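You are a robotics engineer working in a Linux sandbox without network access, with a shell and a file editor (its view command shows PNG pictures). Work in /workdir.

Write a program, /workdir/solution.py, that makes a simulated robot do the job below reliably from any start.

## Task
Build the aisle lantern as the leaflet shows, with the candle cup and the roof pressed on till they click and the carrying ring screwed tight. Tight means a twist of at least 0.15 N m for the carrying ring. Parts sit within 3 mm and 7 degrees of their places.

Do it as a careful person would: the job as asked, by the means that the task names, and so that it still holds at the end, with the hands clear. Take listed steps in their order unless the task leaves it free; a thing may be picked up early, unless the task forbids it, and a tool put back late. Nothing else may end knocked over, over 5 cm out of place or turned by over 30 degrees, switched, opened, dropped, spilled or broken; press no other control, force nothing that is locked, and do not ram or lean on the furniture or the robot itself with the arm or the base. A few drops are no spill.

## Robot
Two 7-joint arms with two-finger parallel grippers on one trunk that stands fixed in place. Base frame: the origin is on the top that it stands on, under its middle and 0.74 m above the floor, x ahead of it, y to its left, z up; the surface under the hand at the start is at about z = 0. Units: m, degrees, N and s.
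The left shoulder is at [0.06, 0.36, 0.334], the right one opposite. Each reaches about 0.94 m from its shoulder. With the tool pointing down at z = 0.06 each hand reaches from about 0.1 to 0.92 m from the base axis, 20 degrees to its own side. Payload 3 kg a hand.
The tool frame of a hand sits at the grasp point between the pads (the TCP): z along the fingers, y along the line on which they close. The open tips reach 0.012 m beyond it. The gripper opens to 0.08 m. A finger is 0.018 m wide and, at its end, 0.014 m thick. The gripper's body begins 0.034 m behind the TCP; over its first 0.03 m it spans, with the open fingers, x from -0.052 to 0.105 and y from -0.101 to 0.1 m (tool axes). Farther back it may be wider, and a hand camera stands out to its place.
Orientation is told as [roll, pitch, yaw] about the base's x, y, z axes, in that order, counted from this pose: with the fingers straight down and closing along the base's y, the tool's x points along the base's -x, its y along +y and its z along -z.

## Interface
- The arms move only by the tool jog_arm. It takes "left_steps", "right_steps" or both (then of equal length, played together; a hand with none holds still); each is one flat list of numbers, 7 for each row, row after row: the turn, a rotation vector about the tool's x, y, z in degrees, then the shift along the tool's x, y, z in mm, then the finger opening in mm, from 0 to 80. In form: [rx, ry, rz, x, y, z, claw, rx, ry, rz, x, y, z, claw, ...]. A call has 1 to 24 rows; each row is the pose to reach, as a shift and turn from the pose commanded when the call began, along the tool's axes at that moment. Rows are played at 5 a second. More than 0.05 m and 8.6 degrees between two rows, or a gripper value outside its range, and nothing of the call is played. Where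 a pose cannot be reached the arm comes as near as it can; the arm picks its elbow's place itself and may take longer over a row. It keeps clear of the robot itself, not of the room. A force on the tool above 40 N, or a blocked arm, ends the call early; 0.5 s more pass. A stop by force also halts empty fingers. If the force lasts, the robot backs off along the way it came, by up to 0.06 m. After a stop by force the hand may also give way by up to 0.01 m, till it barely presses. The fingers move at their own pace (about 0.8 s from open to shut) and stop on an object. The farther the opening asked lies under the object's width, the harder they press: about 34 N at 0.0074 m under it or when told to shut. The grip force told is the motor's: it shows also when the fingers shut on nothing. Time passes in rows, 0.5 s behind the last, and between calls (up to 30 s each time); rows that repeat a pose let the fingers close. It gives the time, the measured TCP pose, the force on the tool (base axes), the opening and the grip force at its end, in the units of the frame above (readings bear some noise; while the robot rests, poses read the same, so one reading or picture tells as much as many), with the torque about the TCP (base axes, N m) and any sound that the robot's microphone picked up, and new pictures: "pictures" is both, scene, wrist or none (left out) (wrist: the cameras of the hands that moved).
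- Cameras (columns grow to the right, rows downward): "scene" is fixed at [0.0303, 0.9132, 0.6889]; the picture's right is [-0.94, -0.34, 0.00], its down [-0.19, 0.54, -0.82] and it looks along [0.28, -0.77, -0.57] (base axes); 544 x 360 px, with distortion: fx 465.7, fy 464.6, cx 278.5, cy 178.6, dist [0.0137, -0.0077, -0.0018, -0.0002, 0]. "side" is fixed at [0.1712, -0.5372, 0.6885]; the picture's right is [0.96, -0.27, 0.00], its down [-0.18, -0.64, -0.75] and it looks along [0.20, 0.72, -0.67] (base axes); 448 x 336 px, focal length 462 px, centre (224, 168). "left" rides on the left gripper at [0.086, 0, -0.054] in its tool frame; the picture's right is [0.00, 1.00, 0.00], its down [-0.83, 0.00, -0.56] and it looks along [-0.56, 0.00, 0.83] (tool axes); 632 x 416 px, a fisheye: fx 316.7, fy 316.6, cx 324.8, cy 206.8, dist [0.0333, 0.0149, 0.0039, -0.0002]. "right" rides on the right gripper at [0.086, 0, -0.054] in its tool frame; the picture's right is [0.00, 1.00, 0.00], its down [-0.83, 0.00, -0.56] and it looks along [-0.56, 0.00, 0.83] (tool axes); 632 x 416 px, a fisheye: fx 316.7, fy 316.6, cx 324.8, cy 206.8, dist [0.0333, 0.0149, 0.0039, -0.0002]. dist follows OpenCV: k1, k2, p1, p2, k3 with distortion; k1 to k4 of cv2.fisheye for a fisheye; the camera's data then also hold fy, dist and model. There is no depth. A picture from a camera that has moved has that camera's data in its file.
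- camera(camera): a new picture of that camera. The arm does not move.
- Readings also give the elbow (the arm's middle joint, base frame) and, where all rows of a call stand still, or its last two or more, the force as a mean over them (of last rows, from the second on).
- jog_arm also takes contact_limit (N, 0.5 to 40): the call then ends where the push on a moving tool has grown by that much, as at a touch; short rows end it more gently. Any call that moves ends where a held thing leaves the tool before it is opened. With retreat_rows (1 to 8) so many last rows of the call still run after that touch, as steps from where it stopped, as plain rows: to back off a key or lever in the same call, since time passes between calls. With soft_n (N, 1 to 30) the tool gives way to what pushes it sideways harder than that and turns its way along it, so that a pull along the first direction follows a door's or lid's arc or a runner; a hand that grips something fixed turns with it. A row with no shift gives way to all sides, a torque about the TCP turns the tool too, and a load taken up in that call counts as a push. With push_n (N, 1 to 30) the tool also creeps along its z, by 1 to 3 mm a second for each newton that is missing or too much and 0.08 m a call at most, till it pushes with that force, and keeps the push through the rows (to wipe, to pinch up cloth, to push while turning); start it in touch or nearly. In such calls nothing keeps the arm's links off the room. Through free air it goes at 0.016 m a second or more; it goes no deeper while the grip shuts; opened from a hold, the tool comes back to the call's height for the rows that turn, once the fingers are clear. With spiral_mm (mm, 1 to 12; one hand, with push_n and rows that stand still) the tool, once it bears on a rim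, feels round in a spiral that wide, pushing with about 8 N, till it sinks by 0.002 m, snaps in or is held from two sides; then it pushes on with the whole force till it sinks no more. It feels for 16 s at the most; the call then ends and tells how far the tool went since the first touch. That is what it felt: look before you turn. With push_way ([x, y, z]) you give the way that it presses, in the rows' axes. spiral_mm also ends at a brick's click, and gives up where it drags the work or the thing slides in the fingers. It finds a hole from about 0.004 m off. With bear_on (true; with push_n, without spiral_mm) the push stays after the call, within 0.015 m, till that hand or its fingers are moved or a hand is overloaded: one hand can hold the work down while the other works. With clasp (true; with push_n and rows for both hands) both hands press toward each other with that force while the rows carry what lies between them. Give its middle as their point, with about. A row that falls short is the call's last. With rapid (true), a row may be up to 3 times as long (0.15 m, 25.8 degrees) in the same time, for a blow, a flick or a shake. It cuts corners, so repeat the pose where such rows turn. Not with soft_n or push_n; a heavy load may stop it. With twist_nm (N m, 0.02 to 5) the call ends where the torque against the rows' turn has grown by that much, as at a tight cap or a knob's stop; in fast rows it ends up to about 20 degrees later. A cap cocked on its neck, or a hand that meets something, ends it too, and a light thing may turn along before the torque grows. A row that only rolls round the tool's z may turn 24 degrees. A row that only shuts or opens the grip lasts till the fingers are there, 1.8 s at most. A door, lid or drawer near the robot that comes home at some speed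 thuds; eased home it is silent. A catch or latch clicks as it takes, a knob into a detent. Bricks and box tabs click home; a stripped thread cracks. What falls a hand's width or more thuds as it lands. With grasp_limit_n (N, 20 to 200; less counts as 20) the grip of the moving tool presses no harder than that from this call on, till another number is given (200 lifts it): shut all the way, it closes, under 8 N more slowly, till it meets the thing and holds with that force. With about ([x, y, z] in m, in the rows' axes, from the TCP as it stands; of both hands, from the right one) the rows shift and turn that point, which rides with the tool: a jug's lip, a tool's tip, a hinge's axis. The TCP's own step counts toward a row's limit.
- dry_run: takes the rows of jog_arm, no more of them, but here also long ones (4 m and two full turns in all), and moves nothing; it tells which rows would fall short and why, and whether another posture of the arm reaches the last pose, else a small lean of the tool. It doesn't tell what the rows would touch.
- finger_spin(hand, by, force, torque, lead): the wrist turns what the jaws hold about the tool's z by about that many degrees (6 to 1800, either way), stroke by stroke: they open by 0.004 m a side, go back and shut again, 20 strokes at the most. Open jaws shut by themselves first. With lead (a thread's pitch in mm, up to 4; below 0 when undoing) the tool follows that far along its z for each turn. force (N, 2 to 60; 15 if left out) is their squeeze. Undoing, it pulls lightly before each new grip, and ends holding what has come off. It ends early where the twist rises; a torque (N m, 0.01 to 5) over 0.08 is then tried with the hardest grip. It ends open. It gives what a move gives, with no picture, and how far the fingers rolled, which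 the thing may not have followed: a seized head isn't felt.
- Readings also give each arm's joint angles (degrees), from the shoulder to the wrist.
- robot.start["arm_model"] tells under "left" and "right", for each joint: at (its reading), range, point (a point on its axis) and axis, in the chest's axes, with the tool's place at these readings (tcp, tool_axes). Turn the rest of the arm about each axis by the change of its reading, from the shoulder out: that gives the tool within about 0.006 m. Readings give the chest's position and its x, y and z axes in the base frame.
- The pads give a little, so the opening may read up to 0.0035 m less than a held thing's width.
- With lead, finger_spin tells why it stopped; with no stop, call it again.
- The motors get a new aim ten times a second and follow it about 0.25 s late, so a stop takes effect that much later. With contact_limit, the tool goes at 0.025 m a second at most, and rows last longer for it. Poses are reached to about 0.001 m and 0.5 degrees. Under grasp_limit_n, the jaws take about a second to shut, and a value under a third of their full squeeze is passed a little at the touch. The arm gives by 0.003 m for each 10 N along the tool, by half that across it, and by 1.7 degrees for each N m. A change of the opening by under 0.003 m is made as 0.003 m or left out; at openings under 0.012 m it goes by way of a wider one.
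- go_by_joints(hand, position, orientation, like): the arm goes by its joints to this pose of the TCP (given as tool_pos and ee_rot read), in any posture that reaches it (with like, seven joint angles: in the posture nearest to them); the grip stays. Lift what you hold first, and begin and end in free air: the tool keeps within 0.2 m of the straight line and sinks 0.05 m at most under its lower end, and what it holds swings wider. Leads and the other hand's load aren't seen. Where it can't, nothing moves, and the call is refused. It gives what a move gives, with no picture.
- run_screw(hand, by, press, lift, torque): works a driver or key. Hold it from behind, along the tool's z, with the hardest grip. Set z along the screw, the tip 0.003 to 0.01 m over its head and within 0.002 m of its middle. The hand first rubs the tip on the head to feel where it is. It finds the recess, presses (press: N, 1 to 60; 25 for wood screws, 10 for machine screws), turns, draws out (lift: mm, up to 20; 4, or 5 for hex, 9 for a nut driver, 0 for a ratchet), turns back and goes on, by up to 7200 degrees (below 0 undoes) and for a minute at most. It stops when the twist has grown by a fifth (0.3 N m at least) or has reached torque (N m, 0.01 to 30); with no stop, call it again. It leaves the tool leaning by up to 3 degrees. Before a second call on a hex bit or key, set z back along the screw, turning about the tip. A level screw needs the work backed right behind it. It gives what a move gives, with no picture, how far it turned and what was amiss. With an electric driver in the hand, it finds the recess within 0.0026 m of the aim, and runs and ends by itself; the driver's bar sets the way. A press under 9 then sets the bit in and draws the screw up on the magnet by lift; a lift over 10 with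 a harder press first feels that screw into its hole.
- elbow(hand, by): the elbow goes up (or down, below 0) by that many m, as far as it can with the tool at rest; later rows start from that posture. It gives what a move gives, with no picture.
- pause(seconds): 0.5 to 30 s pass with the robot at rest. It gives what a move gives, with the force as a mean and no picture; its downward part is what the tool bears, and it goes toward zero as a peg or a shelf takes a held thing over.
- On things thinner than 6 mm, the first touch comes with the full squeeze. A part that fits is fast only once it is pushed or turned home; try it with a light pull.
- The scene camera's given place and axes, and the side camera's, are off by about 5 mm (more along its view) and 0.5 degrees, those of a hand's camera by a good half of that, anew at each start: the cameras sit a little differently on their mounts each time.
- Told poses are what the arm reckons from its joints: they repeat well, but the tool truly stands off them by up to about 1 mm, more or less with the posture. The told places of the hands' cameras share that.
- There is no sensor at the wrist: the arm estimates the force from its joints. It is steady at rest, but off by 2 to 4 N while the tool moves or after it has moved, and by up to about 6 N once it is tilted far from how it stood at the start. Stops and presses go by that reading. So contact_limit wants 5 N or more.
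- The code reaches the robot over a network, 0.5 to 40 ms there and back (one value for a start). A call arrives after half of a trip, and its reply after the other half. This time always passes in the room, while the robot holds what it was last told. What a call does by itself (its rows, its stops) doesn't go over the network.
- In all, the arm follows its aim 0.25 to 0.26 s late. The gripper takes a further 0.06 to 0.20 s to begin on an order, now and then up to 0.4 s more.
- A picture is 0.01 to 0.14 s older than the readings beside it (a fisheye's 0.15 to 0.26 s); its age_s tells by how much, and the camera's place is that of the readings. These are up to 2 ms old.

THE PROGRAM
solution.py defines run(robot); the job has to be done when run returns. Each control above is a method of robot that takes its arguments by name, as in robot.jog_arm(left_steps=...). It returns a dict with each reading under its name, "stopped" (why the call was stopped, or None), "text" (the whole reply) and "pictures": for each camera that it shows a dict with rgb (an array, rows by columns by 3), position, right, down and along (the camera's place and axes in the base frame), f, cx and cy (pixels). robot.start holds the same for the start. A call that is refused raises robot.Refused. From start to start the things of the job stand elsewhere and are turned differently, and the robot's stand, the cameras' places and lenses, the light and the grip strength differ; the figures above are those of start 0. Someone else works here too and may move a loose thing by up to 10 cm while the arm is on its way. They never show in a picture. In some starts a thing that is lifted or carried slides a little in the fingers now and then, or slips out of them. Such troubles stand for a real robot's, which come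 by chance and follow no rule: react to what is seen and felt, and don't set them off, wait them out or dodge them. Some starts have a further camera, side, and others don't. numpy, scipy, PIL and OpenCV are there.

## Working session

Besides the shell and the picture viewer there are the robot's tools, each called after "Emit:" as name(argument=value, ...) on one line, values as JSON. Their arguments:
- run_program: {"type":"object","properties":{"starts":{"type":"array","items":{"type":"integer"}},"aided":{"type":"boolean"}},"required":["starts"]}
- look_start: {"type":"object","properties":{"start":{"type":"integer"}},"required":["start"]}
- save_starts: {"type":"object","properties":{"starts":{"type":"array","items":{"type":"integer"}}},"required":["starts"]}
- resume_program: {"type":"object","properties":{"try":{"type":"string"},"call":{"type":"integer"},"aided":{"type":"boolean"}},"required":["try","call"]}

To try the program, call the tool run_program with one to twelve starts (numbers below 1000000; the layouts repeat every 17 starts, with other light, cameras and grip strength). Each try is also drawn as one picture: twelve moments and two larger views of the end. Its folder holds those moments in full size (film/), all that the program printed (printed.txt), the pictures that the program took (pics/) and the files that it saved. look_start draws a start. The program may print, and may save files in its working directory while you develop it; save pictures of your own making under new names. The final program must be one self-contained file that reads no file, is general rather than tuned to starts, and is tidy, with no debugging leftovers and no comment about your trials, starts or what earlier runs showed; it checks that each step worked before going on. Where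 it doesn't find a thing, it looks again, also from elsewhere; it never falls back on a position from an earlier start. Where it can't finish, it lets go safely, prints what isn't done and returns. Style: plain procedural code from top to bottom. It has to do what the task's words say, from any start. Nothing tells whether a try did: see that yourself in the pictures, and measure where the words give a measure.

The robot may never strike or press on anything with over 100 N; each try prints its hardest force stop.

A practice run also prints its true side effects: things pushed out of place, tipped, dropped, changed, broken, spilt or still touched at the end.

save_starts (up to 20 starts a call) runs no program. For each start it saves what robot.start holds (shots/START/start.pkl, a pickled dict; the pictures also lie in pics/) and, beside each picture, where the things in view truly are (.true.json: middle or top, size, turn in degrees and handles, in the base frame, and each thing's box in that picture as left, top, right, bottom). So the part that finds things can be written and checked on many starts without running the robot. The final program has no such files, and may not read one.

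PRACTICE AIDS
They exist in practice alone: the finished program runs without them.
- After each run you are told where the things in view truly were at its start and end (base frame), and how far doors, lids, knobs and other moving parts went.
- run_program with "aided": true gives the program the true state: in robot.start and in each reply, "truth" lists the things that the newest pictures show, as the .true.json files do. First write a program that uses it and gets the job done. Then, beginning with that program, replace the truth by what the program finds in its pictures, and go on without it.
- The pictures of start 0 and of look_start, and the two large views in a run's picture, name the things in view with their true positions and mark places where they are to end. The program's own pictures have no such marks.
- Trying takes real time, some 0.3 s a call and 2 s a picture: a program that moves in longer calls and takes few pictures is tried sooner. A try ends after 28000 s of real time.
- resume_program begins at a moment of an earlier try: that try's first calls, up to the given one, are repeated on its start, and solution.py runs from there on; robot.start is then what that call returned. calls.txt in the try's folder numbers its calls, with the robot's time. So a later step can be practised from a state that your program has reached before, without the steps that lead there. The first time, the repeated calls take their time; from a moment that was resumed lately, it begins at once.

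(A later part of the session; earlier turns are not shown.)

```bash
cd /workdir/src; cat p5*.py
```

```text
# ---------------------------------------------------------------- keeping track of the things

STATIONS = {"left": (0.36, 0.27, 0.36), "right": (0.33, -0.13, 0.36)}


def group_of(job, name):
    """The things that move along with this one."""
    return next((group for group in (job.lantern, job.rack) if name in group), [name])


def vacant(job, holder, places):
    """The poses of those places in the block or the frame in which no pane stands."""
    panes = [job.things[name] for name in group_of(job, holder) if name in PANES]
    poses = [job.things[holder] @ place for place in places]
    return [pose for pose in poses if all(distance(pose, pane) > 0.03 for pane in panes)]


def relocate(job, name, pose):
    change = pose @ inverse(job.things[name])
    for member in group_of(job, name):
        job.things[member] = change @ job.things[member]


def standing(job, but=()):
    """The shapes and poses of the things that are not in a hand."""
    held = [load.name for load in job.held.values()]
    return [(shape_of(name), pose) for name, pose in job.things.items() if name not in held and name not in but]


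def footprints(job, but):
    """Points of the table that other things and the robot stand on."""
    feet = [grid_of(arm.points[0, :2], 0.05, 0.02) for arm in job.arms.values()] + [grid_of(np.zeros(2), 0.03, 0.02)]
    return np.vstack(feet + [carried(pose, form.shell)[:, :2] for form, pose in standing(job, but)])


def measure_load(view, load):
    """Finds how a held thing sits between the fingers now; it may have slid or swung in them."""
    form = shape_of(load.name)
    spread = (0.002, 0.0004, 0.002, 0.01, 0.04, 0.01)
    pose, match = fit(view, form, view.tool @ load.in_tool, view.tool, spread, view.blockers)
    if match < 0.45:
        for x, z, pitch in itertools.product((0, -0.004, 0.004), (0, 0.004, 0.008), (0, -3, 3, -7, 7)):
            guess = view.tool @ shift(x, 0, z) @ turn("y", pitch) @ load.in_tool
            other, other_match = fit(view, form, guess, view.tool, spread, view.blockers)
            if other_match > match + 0.03:
                pose, match = other, other_match
    if match > 0.2:
        load.in_tool = inverse(view.tool) @ pose
    return match


def measure_pane(view, load):
    """A held pane shows only its edge, so it is the two ends of that edge which tell how it sits."""
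    pose = fit(view, SHAPES["pane"], view.tool @ load.in_tool, view.tool, (1e-6, 0.0005, 1e-6, 0.005, 1e-6, 0.005),
               view.blockers)[0]
    side = np.sign(carried(inverse(pose), view.camera[:3, 3])[0])
    ends = np.array([(0.0485, 0, 0), (0.0485, 0, 0.123), (0.0415, 0, 0.123)]) * [side, 1, 1]
    marks = pixels_of(view, carried(pose, ends))
    rows = np.arange(marks[0, 1] - 40, marks[2, 1] + 40, 0.1)
    line = np.column_stack([np.polyval(np.polyfit(marks[:, 1], marks[:, 0], 1), rows), rows])
    before, after = (sampled(view.lab, line + (0, offset)) for offset in (-1, 1))
    beyond = sampled(view.lab, line - (0, 3))
    pale = np.hypot(beyond[:, 1], beyond[:, 2]) < 0.2 * (beyond[:, 0] + 16)
    change = np.linalg.norm((after - before) * CHANNEL_WEIGHTS, axis=1)
    paired = np.minimum(change, 2 * np.interp(rows + marks[2, 1] - marks[1, 1], rows, ndimage.maximum_filter(change, 60)))
    merits = np.array([(after - before)[:, 1:] @ (0.5, 1) * pale, change + paired])
    merits *= np.exp(-((rows - marks[:2, 1:]) / 25) ** 2)
    found, clear = rows[np.argmax(merits, axis=1)], merits.max(axis=1) > 5

    def moved(step):
        return shift(step[0], 0, step[1]) @ turn("y", step[2])

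    def misfit(step):
        ends_seen = pixels_of(view, carried(view.tool @ moved(step) @ inverse(view.tool) @ pose, ends[:2]))
        return np.r_[(ends_seen[:, 1] - found) * clear * 2, step / (0.001, 0.001, 0.7)]

    load.in_tool = moved(least_squares(misfit, np.zeros(3), x_scale=(0.001, 0.001, 1)).x) @ inverse(view.tool) @ pose


def take_view(job, hand):
    """A picture from the camera of a hand at rest."""
    job.now = job.robot.pause(seconds=0.5)
    take_note(job)
    view = read_view(job.robot.camera(camera=hand)["pictures"][hand])
    view.hand, view.tool = hand, tool_of(job, hand)
    view.camera = view.tool @ job.mounts[hand]
    view.blockers = [(hand_shape(job.now[hand + "_grip_width"]), view.tool)]
    if hand in job.held:
        load = job.held[hand]
        (measure_pane if kind_of(load.name) == "pane" else measure_load)(view, load)
        view.blockers.append((shape_of(load.name), view.tool @ load.in_tool))
    view.maps = colour_maps(view, table_behind(view, job.table, view.blockers))
    return view


def wick_shows(view, candle):
    """Up to 1 if the wick shows on a lying candle, down to -1 if it plainly does not, 0 if the view cannot tell."""
    wick = np.array([(0, 0, z) for z in np.arange(0.051, 0.0551, 0.001)])
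    pixels, across = edge_pixels(view, np.hstack([wick, unit(wick)]), candle)
    seen = inside(view, pixels, 10) & unhidden(view, carried(candle, wick), view.blockers + [(SHAPES["candle"], candle)])
    scale = view.focal[0] / distance(candle, view.camera)
    steps = np.arange(-0.006, 0.0061, 0.0005) * scale
    redness = sampled(view.lab, pixels[:, None] + steps[:, None] * across[:, None]).mean(axis=0) @ (-0.3, 1, 0)
    ridge = np.max(np.minimum(redness[:-12], redness[12:]) - redness[6:-6])
    return np.clip(ridge * 1000 / min(scale, 2500) - 1, -1, 1) * seen.mean() ** 2 * min(scale / 2000, 1)


def wick_up(views, candle, last):
    """The pose of a lying candle, turned end for end if its wick is at the other end."""
    return max(candle, candle @ shift(z=0.0492) @ turn("x", 180),
               key=lambda pose: sum(wick_shows(view, pose) for view in views) + 0.2 * pose[:3, 2] @ last[:3, 2])


def foot_nearest(pane, last):
    """The pose of a flat pane, turned end for end if that brings its foot nearer to where it was."""
    return min(pane, pane @ shift(z=0.123) @ turn("y", 180), key=lambda pose: distance(pose, last))


def identify(job, views, name, rests, middle, reach):
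    """The pose at which the thing best explains colours and edges in the views, or None if it does so nowhere."""
    form, last = shape_of(name), job.things.get(name)
    group = group_of(job, name)
    if last is None:
        riders = [("pane", slot) for slot in SLOTS if name == "block"]
    else:
        riders = [(rider, inverse(last) @ job.things[rider]) for rider in group if rider != name]
    same_colour = [(rider, pose) for rider, pose in riders if shape_of(rider).colour == form.colour]
    whole = joined([(name, np.eye(4))] + same_colour) if same_colour else GLASS if name in PANES else form
    taken = footprints(job, group + ["block"] * (name in PANES))
    guesses = [(0, guess) for turns in rests for guess in search(views, whole, turns, middle, reach, taken)]
    best, best_score = None, 0
    for bonus, guess in ([] if last is None else [(0.05, last)]) + guesses:
        view = max(views, key=lambda view: likeness([view], whole, guess[None])[0] / distance(guess, view.camera))
        blockers = view.blockers + standing(job, group) + [(shape_of(rider), guess @ pose) for rider, pose in riders]
        pose, match = fit_on_table(view, form, guess, blockers, kind_of(name) in PERIODS or lies(guess))
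        score = match + likeness(views, whole, pose[None])[0]
        if (score > 0.75 or bonus and match > 0.36) and score + bonus > best_score:
            best, best_score = pose, score + bonus
    if best is None or abs(lean(best) - 90) > 5 or kind_of(name) not in ("candle", "pane"):
        return best
    return wick_up(views, best, last) if name == "candle" else foot_nearest(best, last)


def rests_of(job, name):
    """The poses in which a thing may be met on the table, in lists of those that lean alike."""
    headings = [turn("z", angle) for angle in range(0, 360, 30)]
    if name == "ring":
        return [[turned @ rest for rest in RING_RESTS for turned in headings]]
    if name in PANES:
        return [[turn("z", angle) @ shift(z=foot) @ FLAT @ turn("x", slope) for angle in range(0, 360, 10)]
                for foot, slope in ((0, 0), (0.0317, 0), (0.034, 16), (0.048, 23))]
    tipped = [[turned @ shift(z=0.018 * np.sin(np.radians(tilt))) @ turn("y", tilt) for turned in headings]
              for tilt in TIPPED.get(name, ()) if name in job.dropped]
    return [[turn("z", angle) for angle in range(0, PERIODS.get(name, 1), 15)]] + tipped


def locate(job, views, name):
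    """Looks for a thing round the place where it was last. Returns whether it was found."""
    last = job.things[name]
    middle = carried(last, (shape_of(name).low + shape_of(name).high) / 2)[:2]
    rests = rests_of(job, name)
    if name in ("frame", "roof", "block"):
        rests = [[turn("z", angle) @ last for angle in (0, -12, 12, -24, 24, -36, 36)]]
    pose = identify(job, views, name, rests, middle, 0.12)
    if pose is not None:
        relocate(job, name, pose)
    return pose is not None


def discover(job, views, name):
    """Looks for a thing all over the table. Returns whether it was found."""
    pose = identify(job, views, name, rests_of(job, name), (0.38, 0.05), (0.38, 0.6))
    if pose is not None:
        job.things[name] = pose
    return pose is not None


def look_round(job, hand, place):
    """Up to four views from a place over the table, with the wrist rolled on by a quarter turn each time."""
    arm = job.arms[hand]
    postures, costs = easiest_postures(job, hand, (shift(*place) @ DOWN)[None])
    postures = np.repeat(postures, 4, axis=0)
    postures[:, 6] = (arm.low[6] + arm.high[6]) / 2 + np.array([-135, -45, 45, 135])
    views = []
    for index in range(4 if np.isfinite(costs[0]) else 0):
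        with suppress(NoWay):
            travel(job, hand, None, np.roll(postures, -index, axis=0))
            views.append(take_view(job, hand))
    return views


def set_mount(job, hand, mount, views):
    job.mounts[hand] = mount
    for view in views:
        view.camera = view.tool @ mount
        view.maps = colour_maps(view, table_behind(view, job.table, view.blockers))


def first_survey(job):
    """Finds the table and every thing on it, and how the cameras sit on the hands."""
    views = {hand: look_round(job, hand, STATIONS[hand]) for hand in HANDS}
    if not all(views.values()):
        raise Trouble("the hands cannot get over the table")
    everything = views["left"] + views["right"]
    job.table, job.wall = find_table(everything)
    for hand in HANDS:
        mounts = [mount_by_fingers(view, job.now[hand + "_grip_width"]) for view in views[hand][:2]]
        set_mount(job, hand, max(mounts, key=lambda result: result[1])[0], views[hand])
    names = [name for name in SHAPES if name != "pane"]
    missing = [name for name in names if not discover(job, everything, name)]
    for hand in HANDS:
        set_mount(job, hand, tilt_of_camera(views[hand], job.things) @ job.mounts[hand], views[hand])
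    for hand, place in (("right", (0.42, 0.1, 0.33)), ("left", (0.42, 0.4, 0.36)), ("right", (0.42, -0.32, 0.33))):
        if missing:
            everything += look_round(job, hand, place)
            missing = [name for name in missing if not discover(job, everything, name)]
    if set(missing) - {"leaflet"}:
        raise Trouble("cannot find the " + ", the ".join(missing))
    job.rack += PANES
    job.things.update({pane: job.things["block"] @ slot for pane, slot in zip(PANES, SLOTS)})


def outlooks(job, name):
    """Yields more and more views: from over the place where a thing was last, then from all over the table."""
    places = grid_of((0.38, 0.05), (0.14, 0.36), 0.02)
    places = places[cdist(places, [arm.points[0, :2] for arm in job.arms.values()]).min(axis=1) > 0.31]
    nearest = places[np.argmin(np.linalg.norm(places - job.things[name][:2, 3], axis=1))]
    first, second = HANDS if nearest[1] > 0.05 else HANDS[::-1]
    views = []
    for hand, place in ((first, (*nearest, 0.33)), (second, STATIONS[second]), (first, STATIONS[first]),
                        ("right", (0.42, 0.1, 0.36))):
        views = views + look_round(job, hand, place)
        if views:
            yield views


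def find_again(job, name):
    """Looks from several places for a thing that is not where it was."""
    for views in outlooks(job, name):
        if locate(job, views, name) or (len(views) > 4 and group_of(job, name) == [name] and discover(job, views, name)):
            return
    raise Trouble(f"cannot find the {name}")


def sight_pane(job, views, name, guess):
    """How well a pane at about that pose explains the views, and its pose with the slide along its foot measured."""
    form, others = SHAPES["pane"], standing(job, [name])
    sightings = [(0, 0, 100)]
    for view in views:
        pose, match = best_fit(view, form, [guess @ turn("x", tilt) for tilt in (0, -2, 2)], guess,
                               (0.004, 0.0005, 0.0005, 0.015, 0.005, 0.005), view.blockers + others)
        sightings.append((match + likeness([view], form, pose[None], gap=0.004)[0], difference(guess, pose)[0],
                          len(seen_edges(view, form, guess, view.blockers + others))))
    sightings = np.array(sightings)
    score, slide = np.average(sightings[:, :2], axis=0, weights=sightings[:, 2])
    return score, guess @ shift(slide)


def find_pane(job, name):
    """Finds a fallen pane in a free slot, leaning from there on its neighbour, in a free groove, or lying flat."""
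    for views in outlooks(job, name):
        locate(job, views, "block")
        slots = vacant(job, "block", SLOTS)
        guesses = [(job.rack, slot) for slot in slots]
        guesses += [(job.rack, slot @ shift(z=0.021) @ turn("x", -27 * side)) for slot in slots for side in (-1, 1)
                    if any(distance(slot @ shift(0, 0.048 * side), job.things[pane]) < 0.02 for pane in job.rack[1:])]
        guesses += [(job.lantern, groove) for groove in vacant(job, "frame", GROOVES)]
        score, pose, group = max(((*sight_pane(job, views, name, guess), group) for group, guess in guesses),
                                 key=lambda sighting: sighting[0])
        if score > 0.6:
            job.things[name] = pose
            group.append(name)
            return
        if locate(job, views, name) or (len(views) > 4 and discover(job, views, name)):
            return
    raise Trouble(f"cannot find the {name}")
```

```bash
cd /workdir/src; cat p6*.py
```

```text
# ---------------------------------------------------------------- choosing grips

LIFT = 0.14
# For each thing: the least and the greatest width at which the fingers may find it, and their opening before.
GRIPPED = {"frame": (0.005, 0.017, 0.034), "cup": (0.0415, 0.0475, 0.062), "candle": (0.0325, 0.0385, 0.054),
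           "pane": (0.001, 0.006, 0.022), "roof": (0.0326, 0.0386, 0.056), "hood": (0.0505, 0.0565, 0.072),
           "ring": (0.0235, 0.0295, 0.068), "loop": (0.0025, 0.0085, 0.024)}
# The grip on the ring's loop for screwing, in the ring's frame.
LOOP_GRIP = shift(z=0.047) @ DOWN
# A flat pane is gripped with its head tipped up by this much; the hand first stands this far off that grip.
TIPPED_UP, STAND_OFF = turn("x", -45), shift(0, -0.055, 0.032)


def opening_for(name, pose):
    return 0.076 if lies(pose) and name != "ring" else GRIPPED[kind_of(name)][2]


def footing(pose):
    """The pose of a thing that stands. For one that lies, a level pose under its foot end, however it is rolled."""
    if not lies(pose):
        return pose
    return shift(*carried(pose, np.array([0, 0, 0.0056]))[:2]) @ turn("z", heading(pose[:3, 2]))


def pitched(height, pitch):
    """The tool at that height over the table, or as much higher as keeps its tips off it. A pitch raises the camera."""
    tips = 0.012 * np.cos(np.radians(pitch)) + 0.009 * abs(np.sin(np.radians(pitch)))
    return shift(z=max(height, tips + 0.002)) @ turn("y", pitch) @ DOWN


def grips_for(job, name, pose, goals, for_building):
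    """Pairs of effort and tool pose in the thing's own frame, the plainest first."""
    kind = kind_of(name)
    if kind == "frame" and "roof" in job.lantern:
        grips = [(0, np.array([shift(z=0.229) @ turn("z", yaw) @ DOWN for yaw in range(0, 360, 30)]))]
    elif kind == "frame":
        # Pushed by a post at its back, the frame digs its front edge into the table.
        ahead = unit(carried(inverse(pose), goals[0][:3, 3]))
        grips = [(0.8 - ahead @ post[:3, 3] / 0.07, shift(z=0.124) @ post @ turn("z", yaw) @ DOWN)
                 for post in (turn("z", corner) @ shift(0.052, 0.052) for corner in QUARTERS) for yaw in QUARTERS
                 if ahead @ post[:3, 3] > -0.01]
    elif kind == "ring" and for_building:
        # The other hand needs the side of the loop free, so the camera is turned or raised from there.
        grips = [(pitch / 30, inverse(pose) @ footing(pose) @ turn("z", yaw) @ pitched(0.0155, pitch))
                 for yaw, pitch in ((0, 0), (180, 30), (180, 45))]
    elif lies_flat(name, pose):
        grips = [(abs(pitch) / 30, np.array([STAND_OFF @ TIPPED_UP @ turn("z", side) @ pitched(0.119, pitch) for side in (0, 180)]))
                 for pitch in (0, 15, -15)]
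    elif lies(pose) and for_building:
        grips = []
    elif lies(pose) and goals and not lies(goals[0]):
        # Only a steeply slanted hand stays off the table both while the thing lies and once it is stood up.
        grips = [(0, shift(-0.001, 0, 0.04) @ turn("yz", (66, 180)) @ DOWN), (0, shift(-0.005, 0, 0.043) @ turn("y", -38) @ DOWN)]
    elif lies(pose) or kind == "ring":
        # From aslant the closing fingers turn the thing to suit themselves. Steep pitches need some height.
        thick, middle = (carried(pose, np.array([0, 0, z])) for z in
                         {"ring": (0.0065, 0.026), "candle": (0.025, 0.025), "cup": (0.036, 0.024)}[kind])
        pitches = {0: 0.0155, 15: 0, -18: 0, 30: 0, 42: 0, 52: 0.024, -30: 0.027, 60: 0.0325}
        grips = [(abs(pitch) / 40 + effort, np.array([
            inverse(pose) @ shift(*place[:2]) @ turn("z", heading(pose[:3, 2]) + side + yaw) @ pitched(max(place[2], least), pitch)
            for side in (0, 180) for yaw in yaws])) for pitch, least in pitches.items() if least < thick[2] + 0.011
            for effort, place, yaws in ((0, thick, (0, -15, 15)), (0.6, thick, (-45, -30, 30, 45)), (1.2, middle, (60, 75, 90, 105, 120)))]
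    else:
        height = {"cup": 0.038, "candle": 0.036, "pane": 0.114, "roof": 0.063, "hood": 0.013}[kind]
        pitches = (0,) if for_building and kind in ("cup", "candle", "roof") else (0, 15, -18, 30, -30, 42, 52, 62)
        grips = [(max(pitch / 30, -pitch / 20) + abs(aside) * 40, shift(aside) @ pitched(height, pitch))
                 for pitch in pitches for aside in ((0, 0.02, -0.02) if kind == "pane" else (0,))]
    return sorted(grips, key=lambda grip: grip[0])


def alike(name, poses):
    """All the poses in which a thing looks as it does in one of these."""
    period = 360 if name == "frame" else PERIODS.get(kind_of(name), 15)
    return np.array([pose @ turn("z", angle) for pose in poses for angle in range(0, 360, 360 if lies(pose) else period)])


def height_over(goal):
    """From how far up a thing is lowered to a goal, so that it clears the frame's posts."""
    return max(0.08, 0.16 - goal[2, 3])


def best_reach(job, hand, name, poses, grip, height):
    """The easiest of the thing's poses at which to hold it in that grip, coming down from that height, or None."""
    postures, costs = postures_for(job, hand, poses @ grip)
    usable = costs < 2.5
    if not usable.any():
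        return None
    poses, tools = (np.broadcast_to(each, usable.shape + (4, 4))[usable] for each in (poses, poses @ grip))
    postures, costs = postures[usable], costs[usable]
    paths = [postures]
    for part in (0.5, 1):
        postures, reached = solve(job.arms[hand], shift(z=part * height) @ tools, postures)
        costs = np.where(reached, np.maximum(costs, strain(job.arms[hand], postures)), np.inf)
        paths.insert(0, postures)
    costs += np.abs(postures - posture_of(job, hand)).mean(axis=1) / 500 + failures_near(job, hand, postures)
    costs += (np.abs(np.diff(paths, axis=0)).max(axis=(0, 2)) / 20 - 1.5).clip(0)  # The elbow should not have to swing round.
    around = surroundings(job, hand, job.lantern if name == "frame" else [name])
    best = None
    for index in np.argsort(costs):
        if costs[index] >= (best.cost if best else 2.5):
            break
        path = np.array(paths)[:, index]
        gap = clearance(job, hand, path, around, opening_for(name, poses[index])).min()
        cost = costs[index] + 0.01 / np.clip(gap, 1e-4, 0.03) - 1 / 3
        if gap > 0.006 and cost < (best.cost if best else np.inf):
            best = SimpleNamespace(hand=hand, cost=cost, pose=poses[index], tool=tools[index], postures=path,
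                                   height=height)
    return best


def plan_grip(job, name, pose, goals, hands=HANDS, for_building=True):
    """The easiest way to grip a thing at that pose with which it can also be put at one of the goals, or None."""
    best = None
    for (effort, grip), hand in itertools.product(grips_for(job, name, pose, goals, for_building), hands):
        if best and best.cost < effort + 0.15:
            break
        plan = best_reach(job, hand, name, alike(name, [pose]), grip, LIFT)
        if plan and goals:
            arrival = best_reach(job, hand, name, alike(name, goals), inverse(plan.pose) @ plan.tool, height_over(goals[0]))
            plan.cost += arrival.cost if arrival else np.inf
        if plan and plan.cost + effort < (best.cost if best else np.inf):
            best = plan
            best.cost += effort
            best.for_building = for_building
    return best


def free_places(job, name):
    """Poses at which a thing can be put aside, the roomiest first."""
    if kind_of(name) == "pane":
        return vacant(job, "block", SLOTS)
    pose, size = job.things[name], shape_of(name).high
    places = grid_of((0.4, 0.05), (0.2, 0.4), 0.02)
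    room = cKDTree(footprints(job, [name])).query(places)[0] - (size[2] if lies(pose) else 1.42 * size[0])
    room = np.minimum(room, np.min(-places @ job.table[:, :2].T - job.table[:, 2], axis=1) - 0.12)
    merit = np.minimum(room, 0.08) - 0.15 * np.linalg.norm(places - (0.38, 0), axis=1)
    chosen = []
    for index in np.argsort(-merit):
        if room[index] > 0.02 and all(np.linalg.norm(places[index] - other) > 0.07 for other in chosen):
            chosen.append(places[index])
    upright = [shift(*place) for place in chosen[:8] if name != "ring"]
    rest = turn("z", -heading(pose[:3, 2])) @ shift(*-pose[:2, 3]) @ pose
    return upright + [shift(*place) @ turn("z", yaw) @ rest for place in chosen[:5] for yaw in QUARTERS if lies(pose)]


def handy_places(job, name, goals, hands):
    """Yields the free places from which a thing can be taken to one of the goals, the awkward ones last."""
    awkward = []
    for spot in free_places(job, name):
        if lies(spot) and name != "ring":
            plan = plan_grip(job, name, spot, [footing(spot)], for_building=False)
        else:
            plan = plan_grip(job, name, spot, goals, hands)
        if plan and plan.cost < 1.2:
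            yield spot
        elif plan:
            awkward.append((plan.cost, spot))
    for _, spot in sorted(awkward, key=lambda pair: pair[0]):
        yield spot


def roomier_place(job, hemmed=None):
    """The pose to slide the frame to, away from the arms, the mast and a thing that it hems in, or None."""
    frame = job.things["frame"]
    steps = grid_of(np.zeros(2), 0.15, 0.006)
    places = frame[:2, 3] + steps
    posts = np.array([arm.points[0, :2] for arm in job.arms.values()] + [(0, 0)])
    lack = np.max(np.array([0.275, 0.275, 0.25]) - cdist(places, posts), axis=1).clip(0)
    if hemmed:
        lack += (0.3 - np.linalg.norm(places - job.things[hemmed][:2, 3], axis=1)).clip(0) / 2
    here = np.argmin(np.linalg.norm(steps, axis=1))
    others = np.vstack([carried(inverse(frame) @ pose, form.shell) for form, pose in standing(job, job.lantern)])
    tree = cKDTree(others[:, :2])
    gaps = np.min([tree.query(part * steps @ frame[:2, :2], p=np.inf)[0] for part in np.linspace(0, 1, 12)], axis=0)
    free = gaps > min(0.08, gaps[here] - 0.001)
    best = np.argmin(np.where(free, 5 * lack + np.linalg.norm(steps, axis=1), np.inf))
    return shift(*steps[best]) @ frame if lack[here] - lack[best] > 0.012 else None


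def imagined(job, gone, **placed):
    """The job as it would stand with some things gone and some at other poses."""
    things = {name: pose for name, pose in job.things.items() if name not in gone}
    return SimpleNamespace(**{**vars(job), "things": {**things, **placed}})


def effort_to_grip(job, name):
    plan = plan_grip(job, name, job.things[name], [], for_building=False)
    return plan.cost if plan else 10


def out_of_reach(job, name):
    """Breaks off the step, and allows wider swings of the elbows from now on."""
    job.cramped = True
    raise Trouble(f"the hands cannot get at the {name}")


def blocker_of(job, hemmed):
    """The loose neighbour whose absence would help most to grip the last of the hemmed things, and where it can go."""
    name = hemmed[-1]
    apart = {other: distance(pose, job.things[name]) for other, pose in job.things.items()}
    places = {other: [spot for spot in free_places(job, other) if distance(spot, job.things[name]) > apart[other] + 0.04]
              for other in ("cup", "candle", "roof", "hood", "ring") if other not in job.lantern + hemmed}
    if ("roof" in job.lantern or not set(job.lantern) & set(PANES)) and roomier_place(job, name) is not None:
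        places["frame"] = [roomier_place(job, name)]
    near = [other for other in places if places[other] and apart[other] < 0.25]
    if not near:
        out_of_reach(job, name)
    blocker = min(near, key=lambda other: effort_to_grip(imagined(job, group_of(job, other)), name) + apart[other])
    return blocker, places[blocker]


def perches_for(job, pane):
    """Where a flat pane can be dragged so that its head juts out: on the block if it rests on that, else at the
    edge of the table."""
    if pane[2, 3] > 0.02:
        return [job.things["block"] @ perch for perch in PERCHES]
    perches = []
    for angle, aside in itertools.product((90, 180, 270), (0, -0.1, 0.1)):
        outward = shift(*pane[:2, 3]) @ turn("z", heading(job.wall) + angle) @ shift(y=aside)
        room = -(job.table[:, :2] @ outward[:2, 3] + job.table[:, 2]) / np.maximum(job.table[:, :2] @ outward[:2, 0], 1e-6)
        perches.append(outward @ shift(room.min() - 0.085) @ FLAT)
    return perches


def pressing(pane):
    """The upright tool with its tips a little over the foot end of a flat pane."""
    return shift(*carried(pane, np.array([0, 0, 0.02]))) @ shift(z=0.026) @ turn("z", heading(pane[:3, 2])) @ DOWN


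def plan_drag(job, name, perch):
    """The easiest way to press on a flat pane and drag it to a perch without running into anything, or None."""
    pane, plans = job.things[name], []
    for hand, roll in itertools.product(HANDS, (0, 180)):
        first, last = (pressing(pose) @ turn("z", roll) for pose in (pane, perch))
        plan = best_reach(job, hand, name, pane[None], inverse(pane) @ first, LIFT)
        if plan is None:
            continue
        path = plan.postures[-1:]
        for part in np.linspace(0.1, 1, 10):
            posture, reached = solve(job.arms[hand], nudged(first, part * difference(first, last))[None], path[-1:])
            plan.cost += strain(job.arms[hand], posture[0]) / 10 if reached[0] else np.inf
            path = np.vstack([path, posture])
        swept = load_box(SimpleNamespace(name=name, in_tool=inverse(last) @ shift(z=0.012) @ perch))
        if plan.cost < 5 and clearance(job, hand, path[2:], surroundings(job, hand, [name]), load=swept).min() > 0.006:
            plan.perch, plan.last = perch, last
            plans.append(plan)
    return min(plans, key=lambda plan: plan.cost, default=None)


def plan_screwing(job, hand):
    """Postures with the tool upright over the stud, the wrist rolled from one end of its range to the other in the
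    way that tightens, or None if the hand has no room for that."""
    arm = job.arms[hand]
    plan = best_reach(job, hand, "ring", alike("hood", [job.things["frame"]]), shift(z=0.215) @ LOOP_GRIP, 0.08)
    if plan is None or plan.cost > 1.5:
        return None
    postures = np.repeat(plan.postures[-1:], 31, axis=0)
    postures[:, 6] = np.linspace(arm.low[6] + 12, arm.high[6] - 12, 31)[::int(np.sign(arm.axes[6] @ arm.tool[:3, 2]))]
    return postures if clearance(job, hand, postures, surroundings(job, hand, ["ring"])).min() > 0.003 else None


def plan_hand_over(job, giver):
    """The easiest postures for the giver to hold the ring out and for the taker to stand off from its loop."""
    taker = OTHER[giver]
    side = 1 if taker == "left" else -1
    toward_giver = -job.held[giver].in_tool[2, :3]
    rings = np.array([shift(x, -0.03 * side, z) @ turn("zxz", (90 - heading(toward_giver), tilt, 90 + 90 * side + yaw))
                      for x in (0.36, 0.44) for z in (0.34, 0.42) for yaw in (-25, 0, 25) for tilt in (45, 65, 85)])
    offers = rings @ inverse(job.held[giver].in_tool)
    giving, effort = easiest_postures(job, giver, offers)
    gaps = clearance(job, giver, giving, surroundings(job, giver))
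    best = None
    for grip in (LOOP_GRIP, turn("z", 180) @ LOOP_GRIP):
        if grip[:2, 0] @ unit(toward_giver[:2]) > 0.3:
            continue
        taking, costs = easiest_postures(job, taker, rings @ grip)
        waiting, reached = solve(job.arms[taker], rings @ grip @ shift(z=-0.12), taking)
        costs = np.where(reached, effort + np.maximum(costs, strain(job.arms[taker], waiting)), np.inf)
        for index in np.argsort(costs)[:12]:
            gap = clearance(job, taker, waiting[index, None], surroundings(job, taker, other_posture=giving[index]), 0.024)
            cost = costs[index] + 0.01 / np.clip(min(gap[0], gaps[index]), 1e-4, 0.04)
            if cost < (best.cost if best else 5):
                best = SimpleNamespace(cost=cost, grip=grip, offer=offers[index], giving=giving[index],
                                       waiting=waiting[index])
    return best
```

```bash
cd /workdir/src; cat p7*.py
```

```text
# ---------------------------------------------------------------- taking things and putting them down


def anchor_of(job, name):
    """The thing that shows best where this one is."""
    group = group_of(job, name)
    return "roof" if "roof" in group else group[0]


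def look_for(job, hand, name):
    """Finds a thing anew in a picture. Returns how far it is from where it was thought to be."""
    anchor = anchor_of(job, name)
    before = job.things[anchor]
    if not locate(job, [take_view(job, hand)], anchor):
        rise(job, hand, 0.3)
        find_again(job, anchor)
        return np.inf
    points = shape_of(anchor).shell
    return np.linalg.norm(carried(footing(job.things[anchor]), points) - carried(footing(before), points), axis=1).max()


def tool_for(job, hand, name, spot, height=0.0):
    """The tool's pose that brings the load, or else the tool itself, that high over a spot on a thing."""
    grip = inverse(job.held[hand].in_tool) if hand in job.held else np.eye(4)
    return shift(z=height) @ footing(job.things[name]) @ spot @ grip


def close_in(job, plan, name, spot, low):
    """Goes to a low height over a spot on a thing and checks its place by sight. Returns False if it has moved."""
    hand = plan.hand
    travel(job, hand, shift(z=plan.height) @ plan.tool, plan.postures)
    moved = look_for(job, hand, name)
    if moved > 0.012:
        return False
    if moved > 0.004:
        move_freely(job, hand, tool_for(job, hand, name, spot, plan.height))
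    for _ in range(3):
        if not move(job, hand, tool_for(job, hand, name, spot, low), contact_limit=10):
            job.failed[hand].append(plan.postures[0])
            break
        if look_for(job, hand, name) > 0.012:
            break
        if distance(tool_for(job, hand, name, spot, low), job.aim[hand]) < 0.0025:
            return True
    rise(job, hand, plan.tool[2, 3] + plan.height)
    return False


def grasp(job, hand, name, in_tool, widths, for_building=True):
    """Shuts the fingers on a thing. Returns False, with the fingers open again, if they do not find its width."""
    opening = job.opening[hand]
    set_opening(job, hand, 0, grasp_limit_n=20 if name == "candle" else 200)
    found = job.now[hand + "_grip_width"]
    if not widths[0] <= found <= widths[1]:
        set_opening(job, hand, opening)
        return False
    job.held[hand] = SimpleNamespace(name=name, in_tool=in_tool, width=found, opening=opening, for_building=for_building)
    return True


def release(job, hand):
    load = job.held.pop(hand)
    job.things[load.name] = tool_of(job, hand) @ load.in_tool
    set_opening(job, hand, load.opening)


def scoop(job, hand, name):
    """Slips the lower finger under the head of a flat pane and tips the pane up. Returns the tool's pose at the end."""
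    pane = job.things[name]
    tool = pane @ inverse(STAND_OFF) @ inverse(pane) @ job.aim[hand]
    if move(job, hand, pane @ shift(0, -0.065, 0.01) @ inverse(pane) @ tool, contact_limit=8):
        move(job, hand, tool, contact_limit=8)
        job.things[name] = pane @ TIPPED_UP
    return tool


def take(job, name, plan):
    """Grips a thing as planned. Returns False, with the hand up again, if that has to be planned anew."""
    hand = plan.hand
    grip = inverse(footing(job.things[name])) @ plan.tool
    variant = inverse(job.things[name]) @ plan.pose
    top = carried(job.things[name], shape_of(name).shell)[:, 2].max()
    set_opening(job, hand, opening_for(name, plan.pose))
    low = max(top + 0.025 - plan.tool[2, 3], 0.11 - (plan.tool @ job.mounts[hand])[2, 3], 0.02)
    if not close_in(job, plan, name, grip, low):
        return False
    tool = tool_for(job, hand, name, grip)
    if move(job, hand, tool, contact_limit=8) and lies_flat(name, plan.pose):
        tool = scoop(job, hand, name)
    if distance(job.aim[hand], tool) < 0.002:
        widths = (0.003, 0.07) if lies(plan.pose) and not plan.for_building else GRIPPED[kind_of(name)]
        in_tool = inverse(job.aim[hand]) @ job.things[name] @ variant
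        if grasp(job, hand, name, in_tool, widths, plan.for_building):
            return True
    job.failed[hand].append(plan.postures[0])
    rise(job, hand, plan.tool[2, 3] + plan.height)
    if name != "frame":
        lose(job, name, "was not where the fingers sought it")
    return False


def lift(job, hand):
    """Lifts what the hand has gripped off its place."""
    rise(job, hand, job.aim[hand][2, 3] + LIFT)
    if job.held[hand].name in job.rack:
        job.rack.remove(job.held[hand].name)


def put_down(job, hand, spots):
    """Sets the load down at the first of the spots that the hand can reach."""
    load = job.held[hand]
    take_view(job, hand)
    for spot in spots:
        plan = best_reach(job, hand, load.name, alike(load.name, [spot]), inverse(load.in_tool), LIFT)
        if plan:
            travel(job, hand, shift(z=LIFT) @ plan.tool, plan.postures)
            take_view(job, hand)
            move(job, hand, shift(z=-0.001) @ plan.pose @ inverse(load.in_tool), contact_limit=6)
            if distance(tool_of(job, hand) @ load.in_tool, plan.pose) < 0.005:
                release(job, hand)
                job.things[load.name] = plan.pose
                if kind_of(load.name) == "pane":
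                    job.rack.append(load.name)
            rise(job, hand, plan.tool[2, 3] + LIFT)
            if hand not in job.held:
                return
    raise Trouble(f"no place to put the {load.name} down")


def slide_frame(job, goal):
    """Slides the frame over the table, raised a little by one of its posts or, once the roof is on, by the stud."""
    plan = plan_grip(job, "frame", job.things["frame"], [goal])
    if plan is None:
        out_of_reach(job, "frame")
    if take(job, "frame", plan):
        hand = plan.hand
        load = job.held.pop(hand)
        raised = shift(z=0.005 if "roof" in job.lantern else 0.002)
        move(job, hand, raised @ job.aim[hand])
        move(job, hand, raised @ goal @ inverse(load.in_tool), contact_limit=15)
        frame = tool_of(job, hand) @ load.in_tool
        relocate(job, "frame", shift(*frame[:2, 3]) @ turn("z", heading(frame[:3, 0])))
        move(job, hand, job.things["frame"] @ inverse(load.in_tool), contact_limit=8)
        set_opening(job, hand, load.opening)
        rise(job, hand, plan.tool[2, 3] + LIFT)
        look_for(job, hand, "frame")


def move_aside(job, name, spots, hemmed=()):
    """Moves a thing to one of the spots, or else moves what keeps the hands from it."""
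    if plan_grip(job, name, job.things[name], [], for_building=False):
        for spot in spots:
            plan = plan_grip(job, name, job.things[name], [spot], for_building=False)
            if plan:
                if take(job, name, plan):
                    lift(job, plan.hand)
                    put_down(job, plan.hand, [spot] + free_places(job, name))
                return
    blocker, places = blocker_of(job, [*hemmed, name])
    if blocker == "frame":
        slide_frame(job, places[0])
    else:
        move_aside(job, blocker, places, [*hemmed, name])


def right_pane(job, name):
    """Sweeps a pane that leans on its neighbour upright, with the fingertips just over the other panes, so that it
    drops back into its slot."""
    leaning = job.things[name]
    upright = shift(*leaning[:3, 3]) @ turn("z", heading(leaning[:3, 0]))
    plan = plan_grip(imagined(job, [], **{name: upright}), name, upright, [], for_building=False)
    if plan is None:
        out_of_reach(job, name)
    hand = plan.hand
    tips = plan.tool[2, 3] - 0.012 * abs(plan.tool[2, 2]) - 0.009 * abs(plan.tool[2, 0])
    last = inverse(footing(leaning)) @ shift(z=0.134 - tips) @ plan.tool
    set_opening(job, hand, 0.06)
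    if close_in(job, plan, name, shift(0.045) @ last, 0.04):
        if move(job, hand, tool_for(job, hand, name, shift(0.045) @ last), contact_limit=8):
            step = difference(job.aim[hand], tool_for(job, hand, name, last))
            parts = np.minimum(np.arange(1, 21) / 16, 1)
            jog(job, hand, [(step * part, 0.06 - 0.046 * part) for part in parts], contact_limit=8)
            set_opening(job, hand, 0.004)
        lose(job, name, "has been pushed upright")


def drag_pane(job, name, plan):
    """Presses on a flat pane with the fingertips and drags it to the planned perch."""
    hand = plan.hand
    spot = inverse(footing(job.things[name])) @ plan.tool
    set_opening(job, hand, 0.044)
    if not close_in(job, plan, name, spot, 0.03):
        return
    pane = job.things[name]
    move(job, hand, tool_for(job, hand, name, spot), contact_limit=8)
    jog(job, hand, [(np.zeros(6), 0.044)] * 20, push_n=5)
    if job.aim[hand][2, 3] > plan.perch[2, 3]:
        if lean(pane) > 95:
            # Only its foot rests on the block, so it must not turn yet.
            move(job, hand, shift(*pane[:2, 2] * -0.035) @ job.aim[hand], 0.03, push_n=5)
        move(job, hand, shift(z=-0.0125) @ plan.last, 0.03, push_n=5)
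        job.things[name] = plan.perch
    rise(job, hand, 0.2)
    look_for(job, hand, name)


def raise_pane(job, name):
    """Lifts a flat pane if its head juts out where a hand can get under it, or else drags it to such a place."""
    pane = job.things[name]
    ends = np.array([(0, 0, 0), (0, 0, 0.123)])
    ways = [(np.abs(carried(perch, ends) - carried(pane, ends)).max(), perch) for perch in perches_for(job, pane)
            if perch[:3, 2] @ pane[:3, 2] > -0.7]
    for way, perch in sorted(ways, key=lambda pair: pair[0]):
        there = pane if way < 0.012 else perch
        # At the table's edge the hand may dip below the top, so the grip is planned as if on the block.
        plan = plan_grip(job, name, shift(z=0.0332 - there[2, 3]) @ there, [])
        if plan and there is pane:
            plan.pose, plan.tool = pane, pane @ inverse(plan.pose) @ plan.tool
            if take(job, name, plan):
                lift(job, plan.hand)
            return
        plan = plan and plan_drag(job, name, perch)
        if plan:
            drag_pane(job, name, plan)
            return
    out_of_reach(job, name)


def fetch(job, name, seats, hands=HANDS):
    """Lifts a thing in a grip with which it can be put into one of its seats in the frame. Returns the hand."""
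    for _ in range(12):
        for hand, load in list(job.held.items()):
            if load.name == name and load.for_building:
                return hand
            put_down(job, hand, free_places(job, load.name))
        if name in PANES and lies(job.things[name]):
            (raise_pane if lies_flat(name, job.things[name]) else right_pane)(job, name)
            continue
        goals = [job.things["frame"] @ seat for seat in seats]
        plan = plan_grip(job, name, job.things[name], goals, hands)
        if plan is None:
            move_aside(job, name, handy_places(job, name, goals, hands))
        elif take(job, name, plan):
            lift(job, plan.hand)
    raise Trouble(f"cannot get hold of the {name}")
```

```bash
cd /workdir/src; cat p8*.py
```

```text
# ---------------------------------------------------------------- building the lantern

# For each part: the height of its foot when it is seated, and how far above that it first meets the lantern.
SEATS = {"cup": (0.018, 0.007), "candle": (0.051, 0.0145), "pane": (0.018, 0.124), "roof": (0.135, 0.007),
         "hood": (0.203, 0.023), "ring": (0.219, 0.007)}


def seats_for(job, name):
    """The poses in the frame at which a part can go."""
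    if name == "ring":
        return [shift(z=SEATS[name][0]) @ turn("z", angle) for angle in range(0, 360, 30)]
    if name in PANES:
        return [inverse(job.things["frame"]) @ groove for groove in vacant(job, "frame", GROOVES)]
    return [shift(z=SEATS[name][0])]


def height_of_load(job, hand):
    return (tool_of(job, hand) @ job.held[hand].in_tool)[2, 3]


def push(job, hand, force):
    """Presses straight down with that force."""
    down = (-tool_of(job, hand)[2, :3]).tolist()
    jog(job, hand, [(np.zeros(6), job.opening[hand])] * 12, push_n=force, push_way=down)


def ease(job, hand):
    """Lets the arm's spring relax until the tool barely presses."""
    excess = job.now[hand + "_ft_force"][2] - 3
    if excess > 1:
        move(job, hand, shift(z=0.0003 * excess) @ job.aim[hand])
        job.aim[hand] = tool_of(job, hand)


def enter_grooves(job, hand, seat):
    """Dips one corner of the pane into its groove and draws it up to that groove's floor, so that the other
    corner clears its post. Returns the seat, or None if the pane met something."""
    away = -np.sign((job.things["frame"] @ seat)[:3, 0] @ job.aim[hand][:3, 0])
    steps = ([(-1.5, -7, 3.5)] * 3 + [(-1.5, depth, 3.5) for depth in (-5, -3, -1.5, -0.5, 0.5)]
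             + [(along, 0.5, 3.5) for along in (-1.5, -0.5, 0.5, 1, 1)]
             + [(1, depth, 3.5) for depth in (1.5, 2.5, 3.5, 4.5)] + [(0.7, 6, 2.5), (0.4, 8, 1.2), (0, 10, 0), (0, 12, 0)])
    spots = [seat @ shift(away * along / 1000, 0, SEATS["pane"][1] - depth / 1000) @ turn("y", away * tilt)
             for along, depth, tilt in steps]
    tools = [tool_for(job, hand, "frame", spot) for spot in spots]
    return seat if pass_through(job, hand, tools, contact_limit=7) else None


def feel_in(job, hand, seat):
    """Lowers the part slowly past where it meets the lantern, and a little aside each time it lands on a rim.
    Returns the seat as it was felt, or None."""
    entry = SEATS[job.held[hand].name][1]
    along, across = (job.aim[hand][:3, :2].T @ job.things["frame"][:3, :3])[:, :2]
    for x, y in ((0, 0), (1, 0), (-1, 0), (0, 1), (0, -1), (1.3, 1.3), (-1.3, -1.3), (-1.3, 1.3), (1.3, -1.3)):
        felt = shift(*(x * along + y * across) / 1000) @ seat
        move(job, hand, tool_for(job, hand, "frame", felt, entry + 0.004), contact_limit=9)
        if move(job, hand, tool_for(job, hand, "frame", felt, entry - 0.004), 0.008, contact_limit=7):
            return felt
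    return None


def lower(job, hand, seat):
    """Lowers the part in the hand from just over its seat. Returns whether it went down into it."""
    kind = kind_of(job.held[hand].name)
    height, entry = SEATS[kind]
    felt = (enter_grooves if kind == "pane" else feel_in)(job, hand, seat)
    if felt is None:
        return False
    for limit in (7, 9):
        if height + 0.0025 < height_of_load(job, hand) < height + entry - 0.002:
            move(job, hand, tool_for(job, hand, "frame", felt, -0.0005), contact_limit=limit)
    return height_of_load(job, hand) < height + 0.0035


def is_seated(job, hand, seat):
    """Looks whether the part in the hand sits at its seat."""
    look_for(job, hand, "frame")
    error = difference(job.things["frame"] @ seat, tool_of(job, hand) @ job.held[hand].in_tool)
    return np.linalg.norm(error[:3]) < 0.004 and np.degrees(np.linalg.norm(error[3:5])) < 5


def insert(job, hand):
    """Sets the part in the hand into its seat, and keeps hold of it. Returns the seat."""
    load = job.held[hand]
    for _ in range(6):
        goals = [job.things["frame"] @ seat for seat in seats_for(job, load.name)]
        plan = best_reach(job, hand, load.name, alike(load.name, goals), inverse(load.in_tool), height_over(goals[0]))
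        if plan is None:
            put_down(job, hand, free_places(job, load.name))
            raise Trouble(f"the {load.name} cannot be set in with this grip")
        seat = inverse(job.things["frame"]) @ plan.pose
        job.clicked = False
        if close_in(job, plan, "frame", seat, SEATS[kind_of(load.name)][1] + 0.008):
            if lower(job, hand, seat) and (job.clicked or is_seated(job, hand, seat)):
                return seat
            rise(job, hand, plan.tool[2, 3] + plan.height)
    raise Trouble(f"the {load.name} does not go in")


def press_home(job, hand, forces):
    """Presses the part in the hand down, harder each time, until it clicks."""
    for force in forces:
        if not job.clicked:
            push(job, hand, force)
    if not job.clicked:
        raise Trouble(f"the {job.held[hand].name} did not click")


def install(job, name):
    """Fetches a part and sets it into the lantern."""
    hand = fetch(job, name, seats_for(job, name))
    seat = insert(job, hand)
    if name in ("cup", "roof") or job.popped and name not in PANES:
        press_home(job, hand, (28, 30, 30) if name in ("roof", "hood") else (22, 27, 30))
    ease(job, hand)
    release(job, hand)
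    job.things[name] = job.things["frame"] @ seat
    job.lantern.append(name)
    job.failed, job.cramped = {hand: [] for hand in HANDS}, False
    rise(job, hand, job.aim[hand][2, 3] + height_over(seat))


def sight_ring(job, taker, ring):
    """Finds the ring in the other hand; it may have swung between the fingers and rolled round its own axis."""
    view, giver = take_view(job, taker), OTHER[taker]
    blockers = view.blockers + [(hand_shape(job.held[giver].width), tool_of(job, giver))]
    guesses = [tool_of(job, giver) @ turn("y", swung) @ inverse(tool_of(job, giver)) @ ring @ turn("z", roll)
               for swung in (0, -6, 6, -13, 13) for roll in (0, -20, 20, -40, 40, -65, 65)]
    seen, match = best_fit(view, SHAPES["ring"], guesses, ring, (0.0015, 0.0015, 0.001, 0.03, 0.03, 0.2), blockers)
    return seen if match > 0.3 else ring


def hand_over(job, giver):
    """Passes the ring to the other hand, which takes it by the loop with the nut pointing away."""
    taker = OTHER[giver]
    plan = plan_hand_over(job, giver)
    if plan is None:
        put_down(job, giver, free_places(job, "ring"))
        raise Trouble("the ring cannot be handed over with this grip")
    set_opening(job, taker, GRIPPED["loop"][2])
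    travel(job, giver, plan.offer, plan.giving[None])
    follow(job, taker, plan.waiting)
    ring = tool_of(job, giver) @ job.held[giver].in_tool
    for stand_off in (0.045, 0.025):
        ring = sight_ring(job, taker, ring)
        move_freely(job, taker, ring @ plan.grip @ shift(z=-stand_off))
    taken = (move(job, taker, ring @ plan.grip, contact_limit=8)
             and grasp(job, taker, "ring", inverse(plan.grip), GRIPPED["loop"]))
    if taken:
        release(job, giver)
    move(job, taker, ring @ plan.grip @ shift(z=-0.12), 0.1)
    if not taken:
        raise Trouble("the other hand missed the ring")


def twist(job, hand, angle, sink, rows, **options):
    """Sinks the tool that far, so that it bears on the lantern, and turns it. Returns the angle that it turned."""
    before = tool_of(job, hand)
    jog(job, hand, [(np.r_[0, 0, sink, 0, 0, np.radians(part)], 0) for part in np.linspace(0, angle, rows)], **options)
    return (heading(before[:3, 0]) - heading(tool_of(job, hand)[:3, 0]) + 30) % 360 - 30


def let_go_of_ring(job, hand):
    """Opens the fingers. Returns the torque with which the ring held against them until then."""
    torque = job.now[hand + "_ft_torque"][2]
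    job.held[hand].opening = 0.06
    release(job, hand)
    job.aim[hand] = tool_of(job, hand)
    return torque - job.now[hand + "_ft_torque"][2]


def grip_loop(job, hand, foot):
    """Grips the loop of the ring on the stud, with the tool's roll as it is."""
    yaw = heading(-tool_of(job, hand)[:3, 0])
    move(job, hand, shift(*job.things["roof"][:2, 3], foot) @ turn("z", yaw) @ LOOP_GRIP, contact_limit=8)
    if not grasp(job, hand, "ring", inverse(LOOP_GRIP), GRIPPED["loop"]):
        raise Trouble("the fingers missed the ring's loop")


def reach_loop(job):
    """Has a hand stand open over the ring on the stud. Returns the hand and the wrist rolls that it can turn through."""
    ring = job.things["ring"]
    for hand in sorted(HANDS, key=lambda hand: distance(job.aim[hand], ring)):
        postures = plan_screwing(job, hand)
        if postures is not None and distance(job.aim[hand], ring @ LOOP_GRIP) < 0.01:
            return hand, postures[:, 6]
        plan = best_reach(job, hand, "ring", np.array([ring, ring @ turn("z", 180)]), LOOP_GRIP, 0.08)
        if postures is not None and plan:
            set_opening(job, hand, 0.06)
            travel(job, hand, shift(z=0.08) @ plan.tool, plan.postures)
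            return hand, postures[:, 6]
    raise Trouble("no hand can get at the ring's loop")


def screw_down(job):
    """Turns the ring on the stud by half turns until it is tight."""
    hand, roll = reach_loop(job)
    way = np.sign(roll[-1] - roll[0])
    sink = 0.0015
    for _ in range(16):
        if (posture_of(job, hand)[6] - roll[0]) * way > 180:
            jog(job, hand, [(np.radians([0, 0, 0, 0, 0, -22.5 * min(row, 8)]), 0.06) for row in range(1, 10)])
        moved = look_for(job, hand, "roof")
        if np.isinf(moved):
            raise Trouble("the lantern has moved")
        if moved > 0.006:
            # The lantern turns along with the ring unless it is pressed harder on the table.
            sink = 0.0035
        grip_loop(job, hand, max(0.215, 0.219 - 0.00125 * job.screwed / 360))
        if job.popped:
            push(job, hand, 28)
            ease(job, hand)
        job.screwed += twist(job, hand, min(180, (roll[-1] - posture_of(job, hand)[6]) * way), sink, 24, twist_nm=0.45)
        if job.now["stopped"]:
            job.screwed += twist(job, hand, 5, sink, 6)
        if let_go_of_ring(job, hand) > 0.3 and job.screwed > 800:
            rise(job, hand, 0.36)
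            return
    raise Trouble("the ring does not get tight")


def set_ring_on(job):
    """Fetches the ring, takes it by its loop and sets it on the stud."""
    givers = [OTHER[hand] for hand in HANDS if plan_screwing(job, hand) is not None]
    hand = fetch(job, "ring", [], givers)
    if job.held[hand].width > 0.015:
        hand_over(job, hand)
        hand = OTHER[hand]
    insert(job, hand)
    ease(job, hand)
    let_go_of_ring(job, hand)
    job.lantern.append("ring")


def make_room(job):
    """Slides the frame away from the arms' feet if the hands lack room there."""
    for _ in range(4):
        goal = roomier_place(job)
        if goal is None:
            return
        slide_frame(job, goal)


def keep_in_reach(job, name, before):
    """Moves a part, or else the frame while that can still be done, if the lantern would hem the part in once the
    parts that come before it are on."""
    for _ in range(4):
        later = imagined(job, set(PANES) - {name},
                         **{part: job.things["frame"] @ shift(z=SEATS[part][0]) for part in before})
        effort_later = effort_to_grip(later, name)
        if effort_later < 2.6:
            return
        effort, goal = effort_to_grip(job, name), roomier_place(job, name)
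        if effort < (effort_later - 1 if goal is None else 2):
            move_aside(job, name, handy_places(later, name, [], HANDS))
        elif goal is not None:
            slide_frame(job, goal)
        else:
            return


def begin(robot):
    start = robot.start
    job = SimpleNamespace(robot=robot, now=start, arms={hand: read_arm(start, hand) for hand in HANDS}, things={},
                          held={}, opening={hand: 0.08 for hand in HANDS}, failed={hand: [] for hand in HANDS},
                          lantern=["frame"], rack=["block"], clicked=False, popped=False, screwed=0,
                          cramped=False, fallen=None, dropped=set())
    job.aim = {hand: tool_of(job, hand) for hand in HANDS}
    views = {name: read_view(picture) for name, picture in start["pictures"].items()}
    job.mounts = {hand: inverse(tool_of(job, hand)) @ views[hand].camera for hand in HANDS}
    job.table, job.wall = find_table(views.values())
    return job


def find_fallen(job, name):
    """Finds a thing that has slipped out of the fingers."""
    if name in PANES:
        find_pane(job, name)
        return
    pose, frame = job.things[name], job.things["frame"]
    over_seat = np.linalg.norm(pose[:2, 3] - frame[:2, 3]) < 0.01
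    job.things[name] = shift(*pose[:2, 3], over_seat * SEATS[name][0]) @ turn("z", heading(pose[:3, 0]))
    job.dropped.add(name)
    find_again(job, name)


def clear_hands(job):
    """Takes the hands up, with the fingers open unless they hold a loose part."""
    for hand in HANDS:
        if hand in job.held and job.held[hand].name in job.lantern:
            release(job, hand)
        if hand not in job.held:
            set_opening(job, hand, max(job.opening[hand], 0.03))
        rise(job, hand, 0.31)


def do_step(job, step):
    if job.fallen:
        find_fallen(job, job.fallen)
        job.fallen = None
    if step == "survey":
        for hand in HANDS:
            rise(job, hand, 0.4)
        first_survey(job)
    elif step == "frame":
        make_room(job)
    elif step == "ring":
        set_ring_on(job)
    elif step == "screwing":
        screw_down(job)
    elif step == "clearing":
        for name in (*PANES, "roof"):
            keep_in_reach(job, name, [])
        keep_in_reach(job, "ring", ["roof", "hood"])
        keep_in_reach(job, "hood", ["roof"])
    elif step in PANES:
        # The panes are all alike. One that has fallen flat waits until the others are out of its way.
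        loose = sorted((name for name in PANES if name not in job.lantern), key=lambda name: lies_flat(name, job.things[name]))
        if len(loose) >= len(PANES) - PANES.index(step):
            install(job, loose[0])
    elif step not in job.lantern:
        install(job, step)


def persist(job, step):
    """Tries a step until it works, ten times and a quarter of an hour at the most. Returns whether it did."""
    deadline = job.now["time_s"] + 900
    for attempt in itertools.takewhile(lambda _: job.now["time_s"] < deadline, range(10)):
        try:
            if attempt:
                clear_hands(job)
            do_step(job, step)
            return True
        except (Trouble, job.robot.Refused) as trouble:
            print(f"{step}: {trouble}")
    return False


def let_go_safely(job):
    """Puts down what the hands hold, if need be on what lies under them, and takes them up."""
    for hand in HANDS:
        with suppress(Trouble, job.robot.Refused):
            clear_hands(job)
            if hand in job.held:
                put_down(job, hand, free_places(job, job.held[hand].name))
        with suppress(Trouble, job.robot.Refused):
            if hand in job.held:
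                move(job, hand, shift(z=-job.aim[hand][2, 3]) @ job.aim[hand], contact_limit=6)
                release(job, hand)
            clear_hands(job)


def run(robot):
    job = begin(robot)
    steps = ["survey", "frame", "cup", "candle", "clearing", *PANES, "roof", "hood", "ring", "screwing"]
    for index, step in enumerate(steps):
        if not persist(job, step):
            let_go_safely(job)
            print("Not done:", ", ".join(steps[index:]))
            return
    print("Not done: the roof has come unclicked" if job.popped else "The lantern is built.")
```

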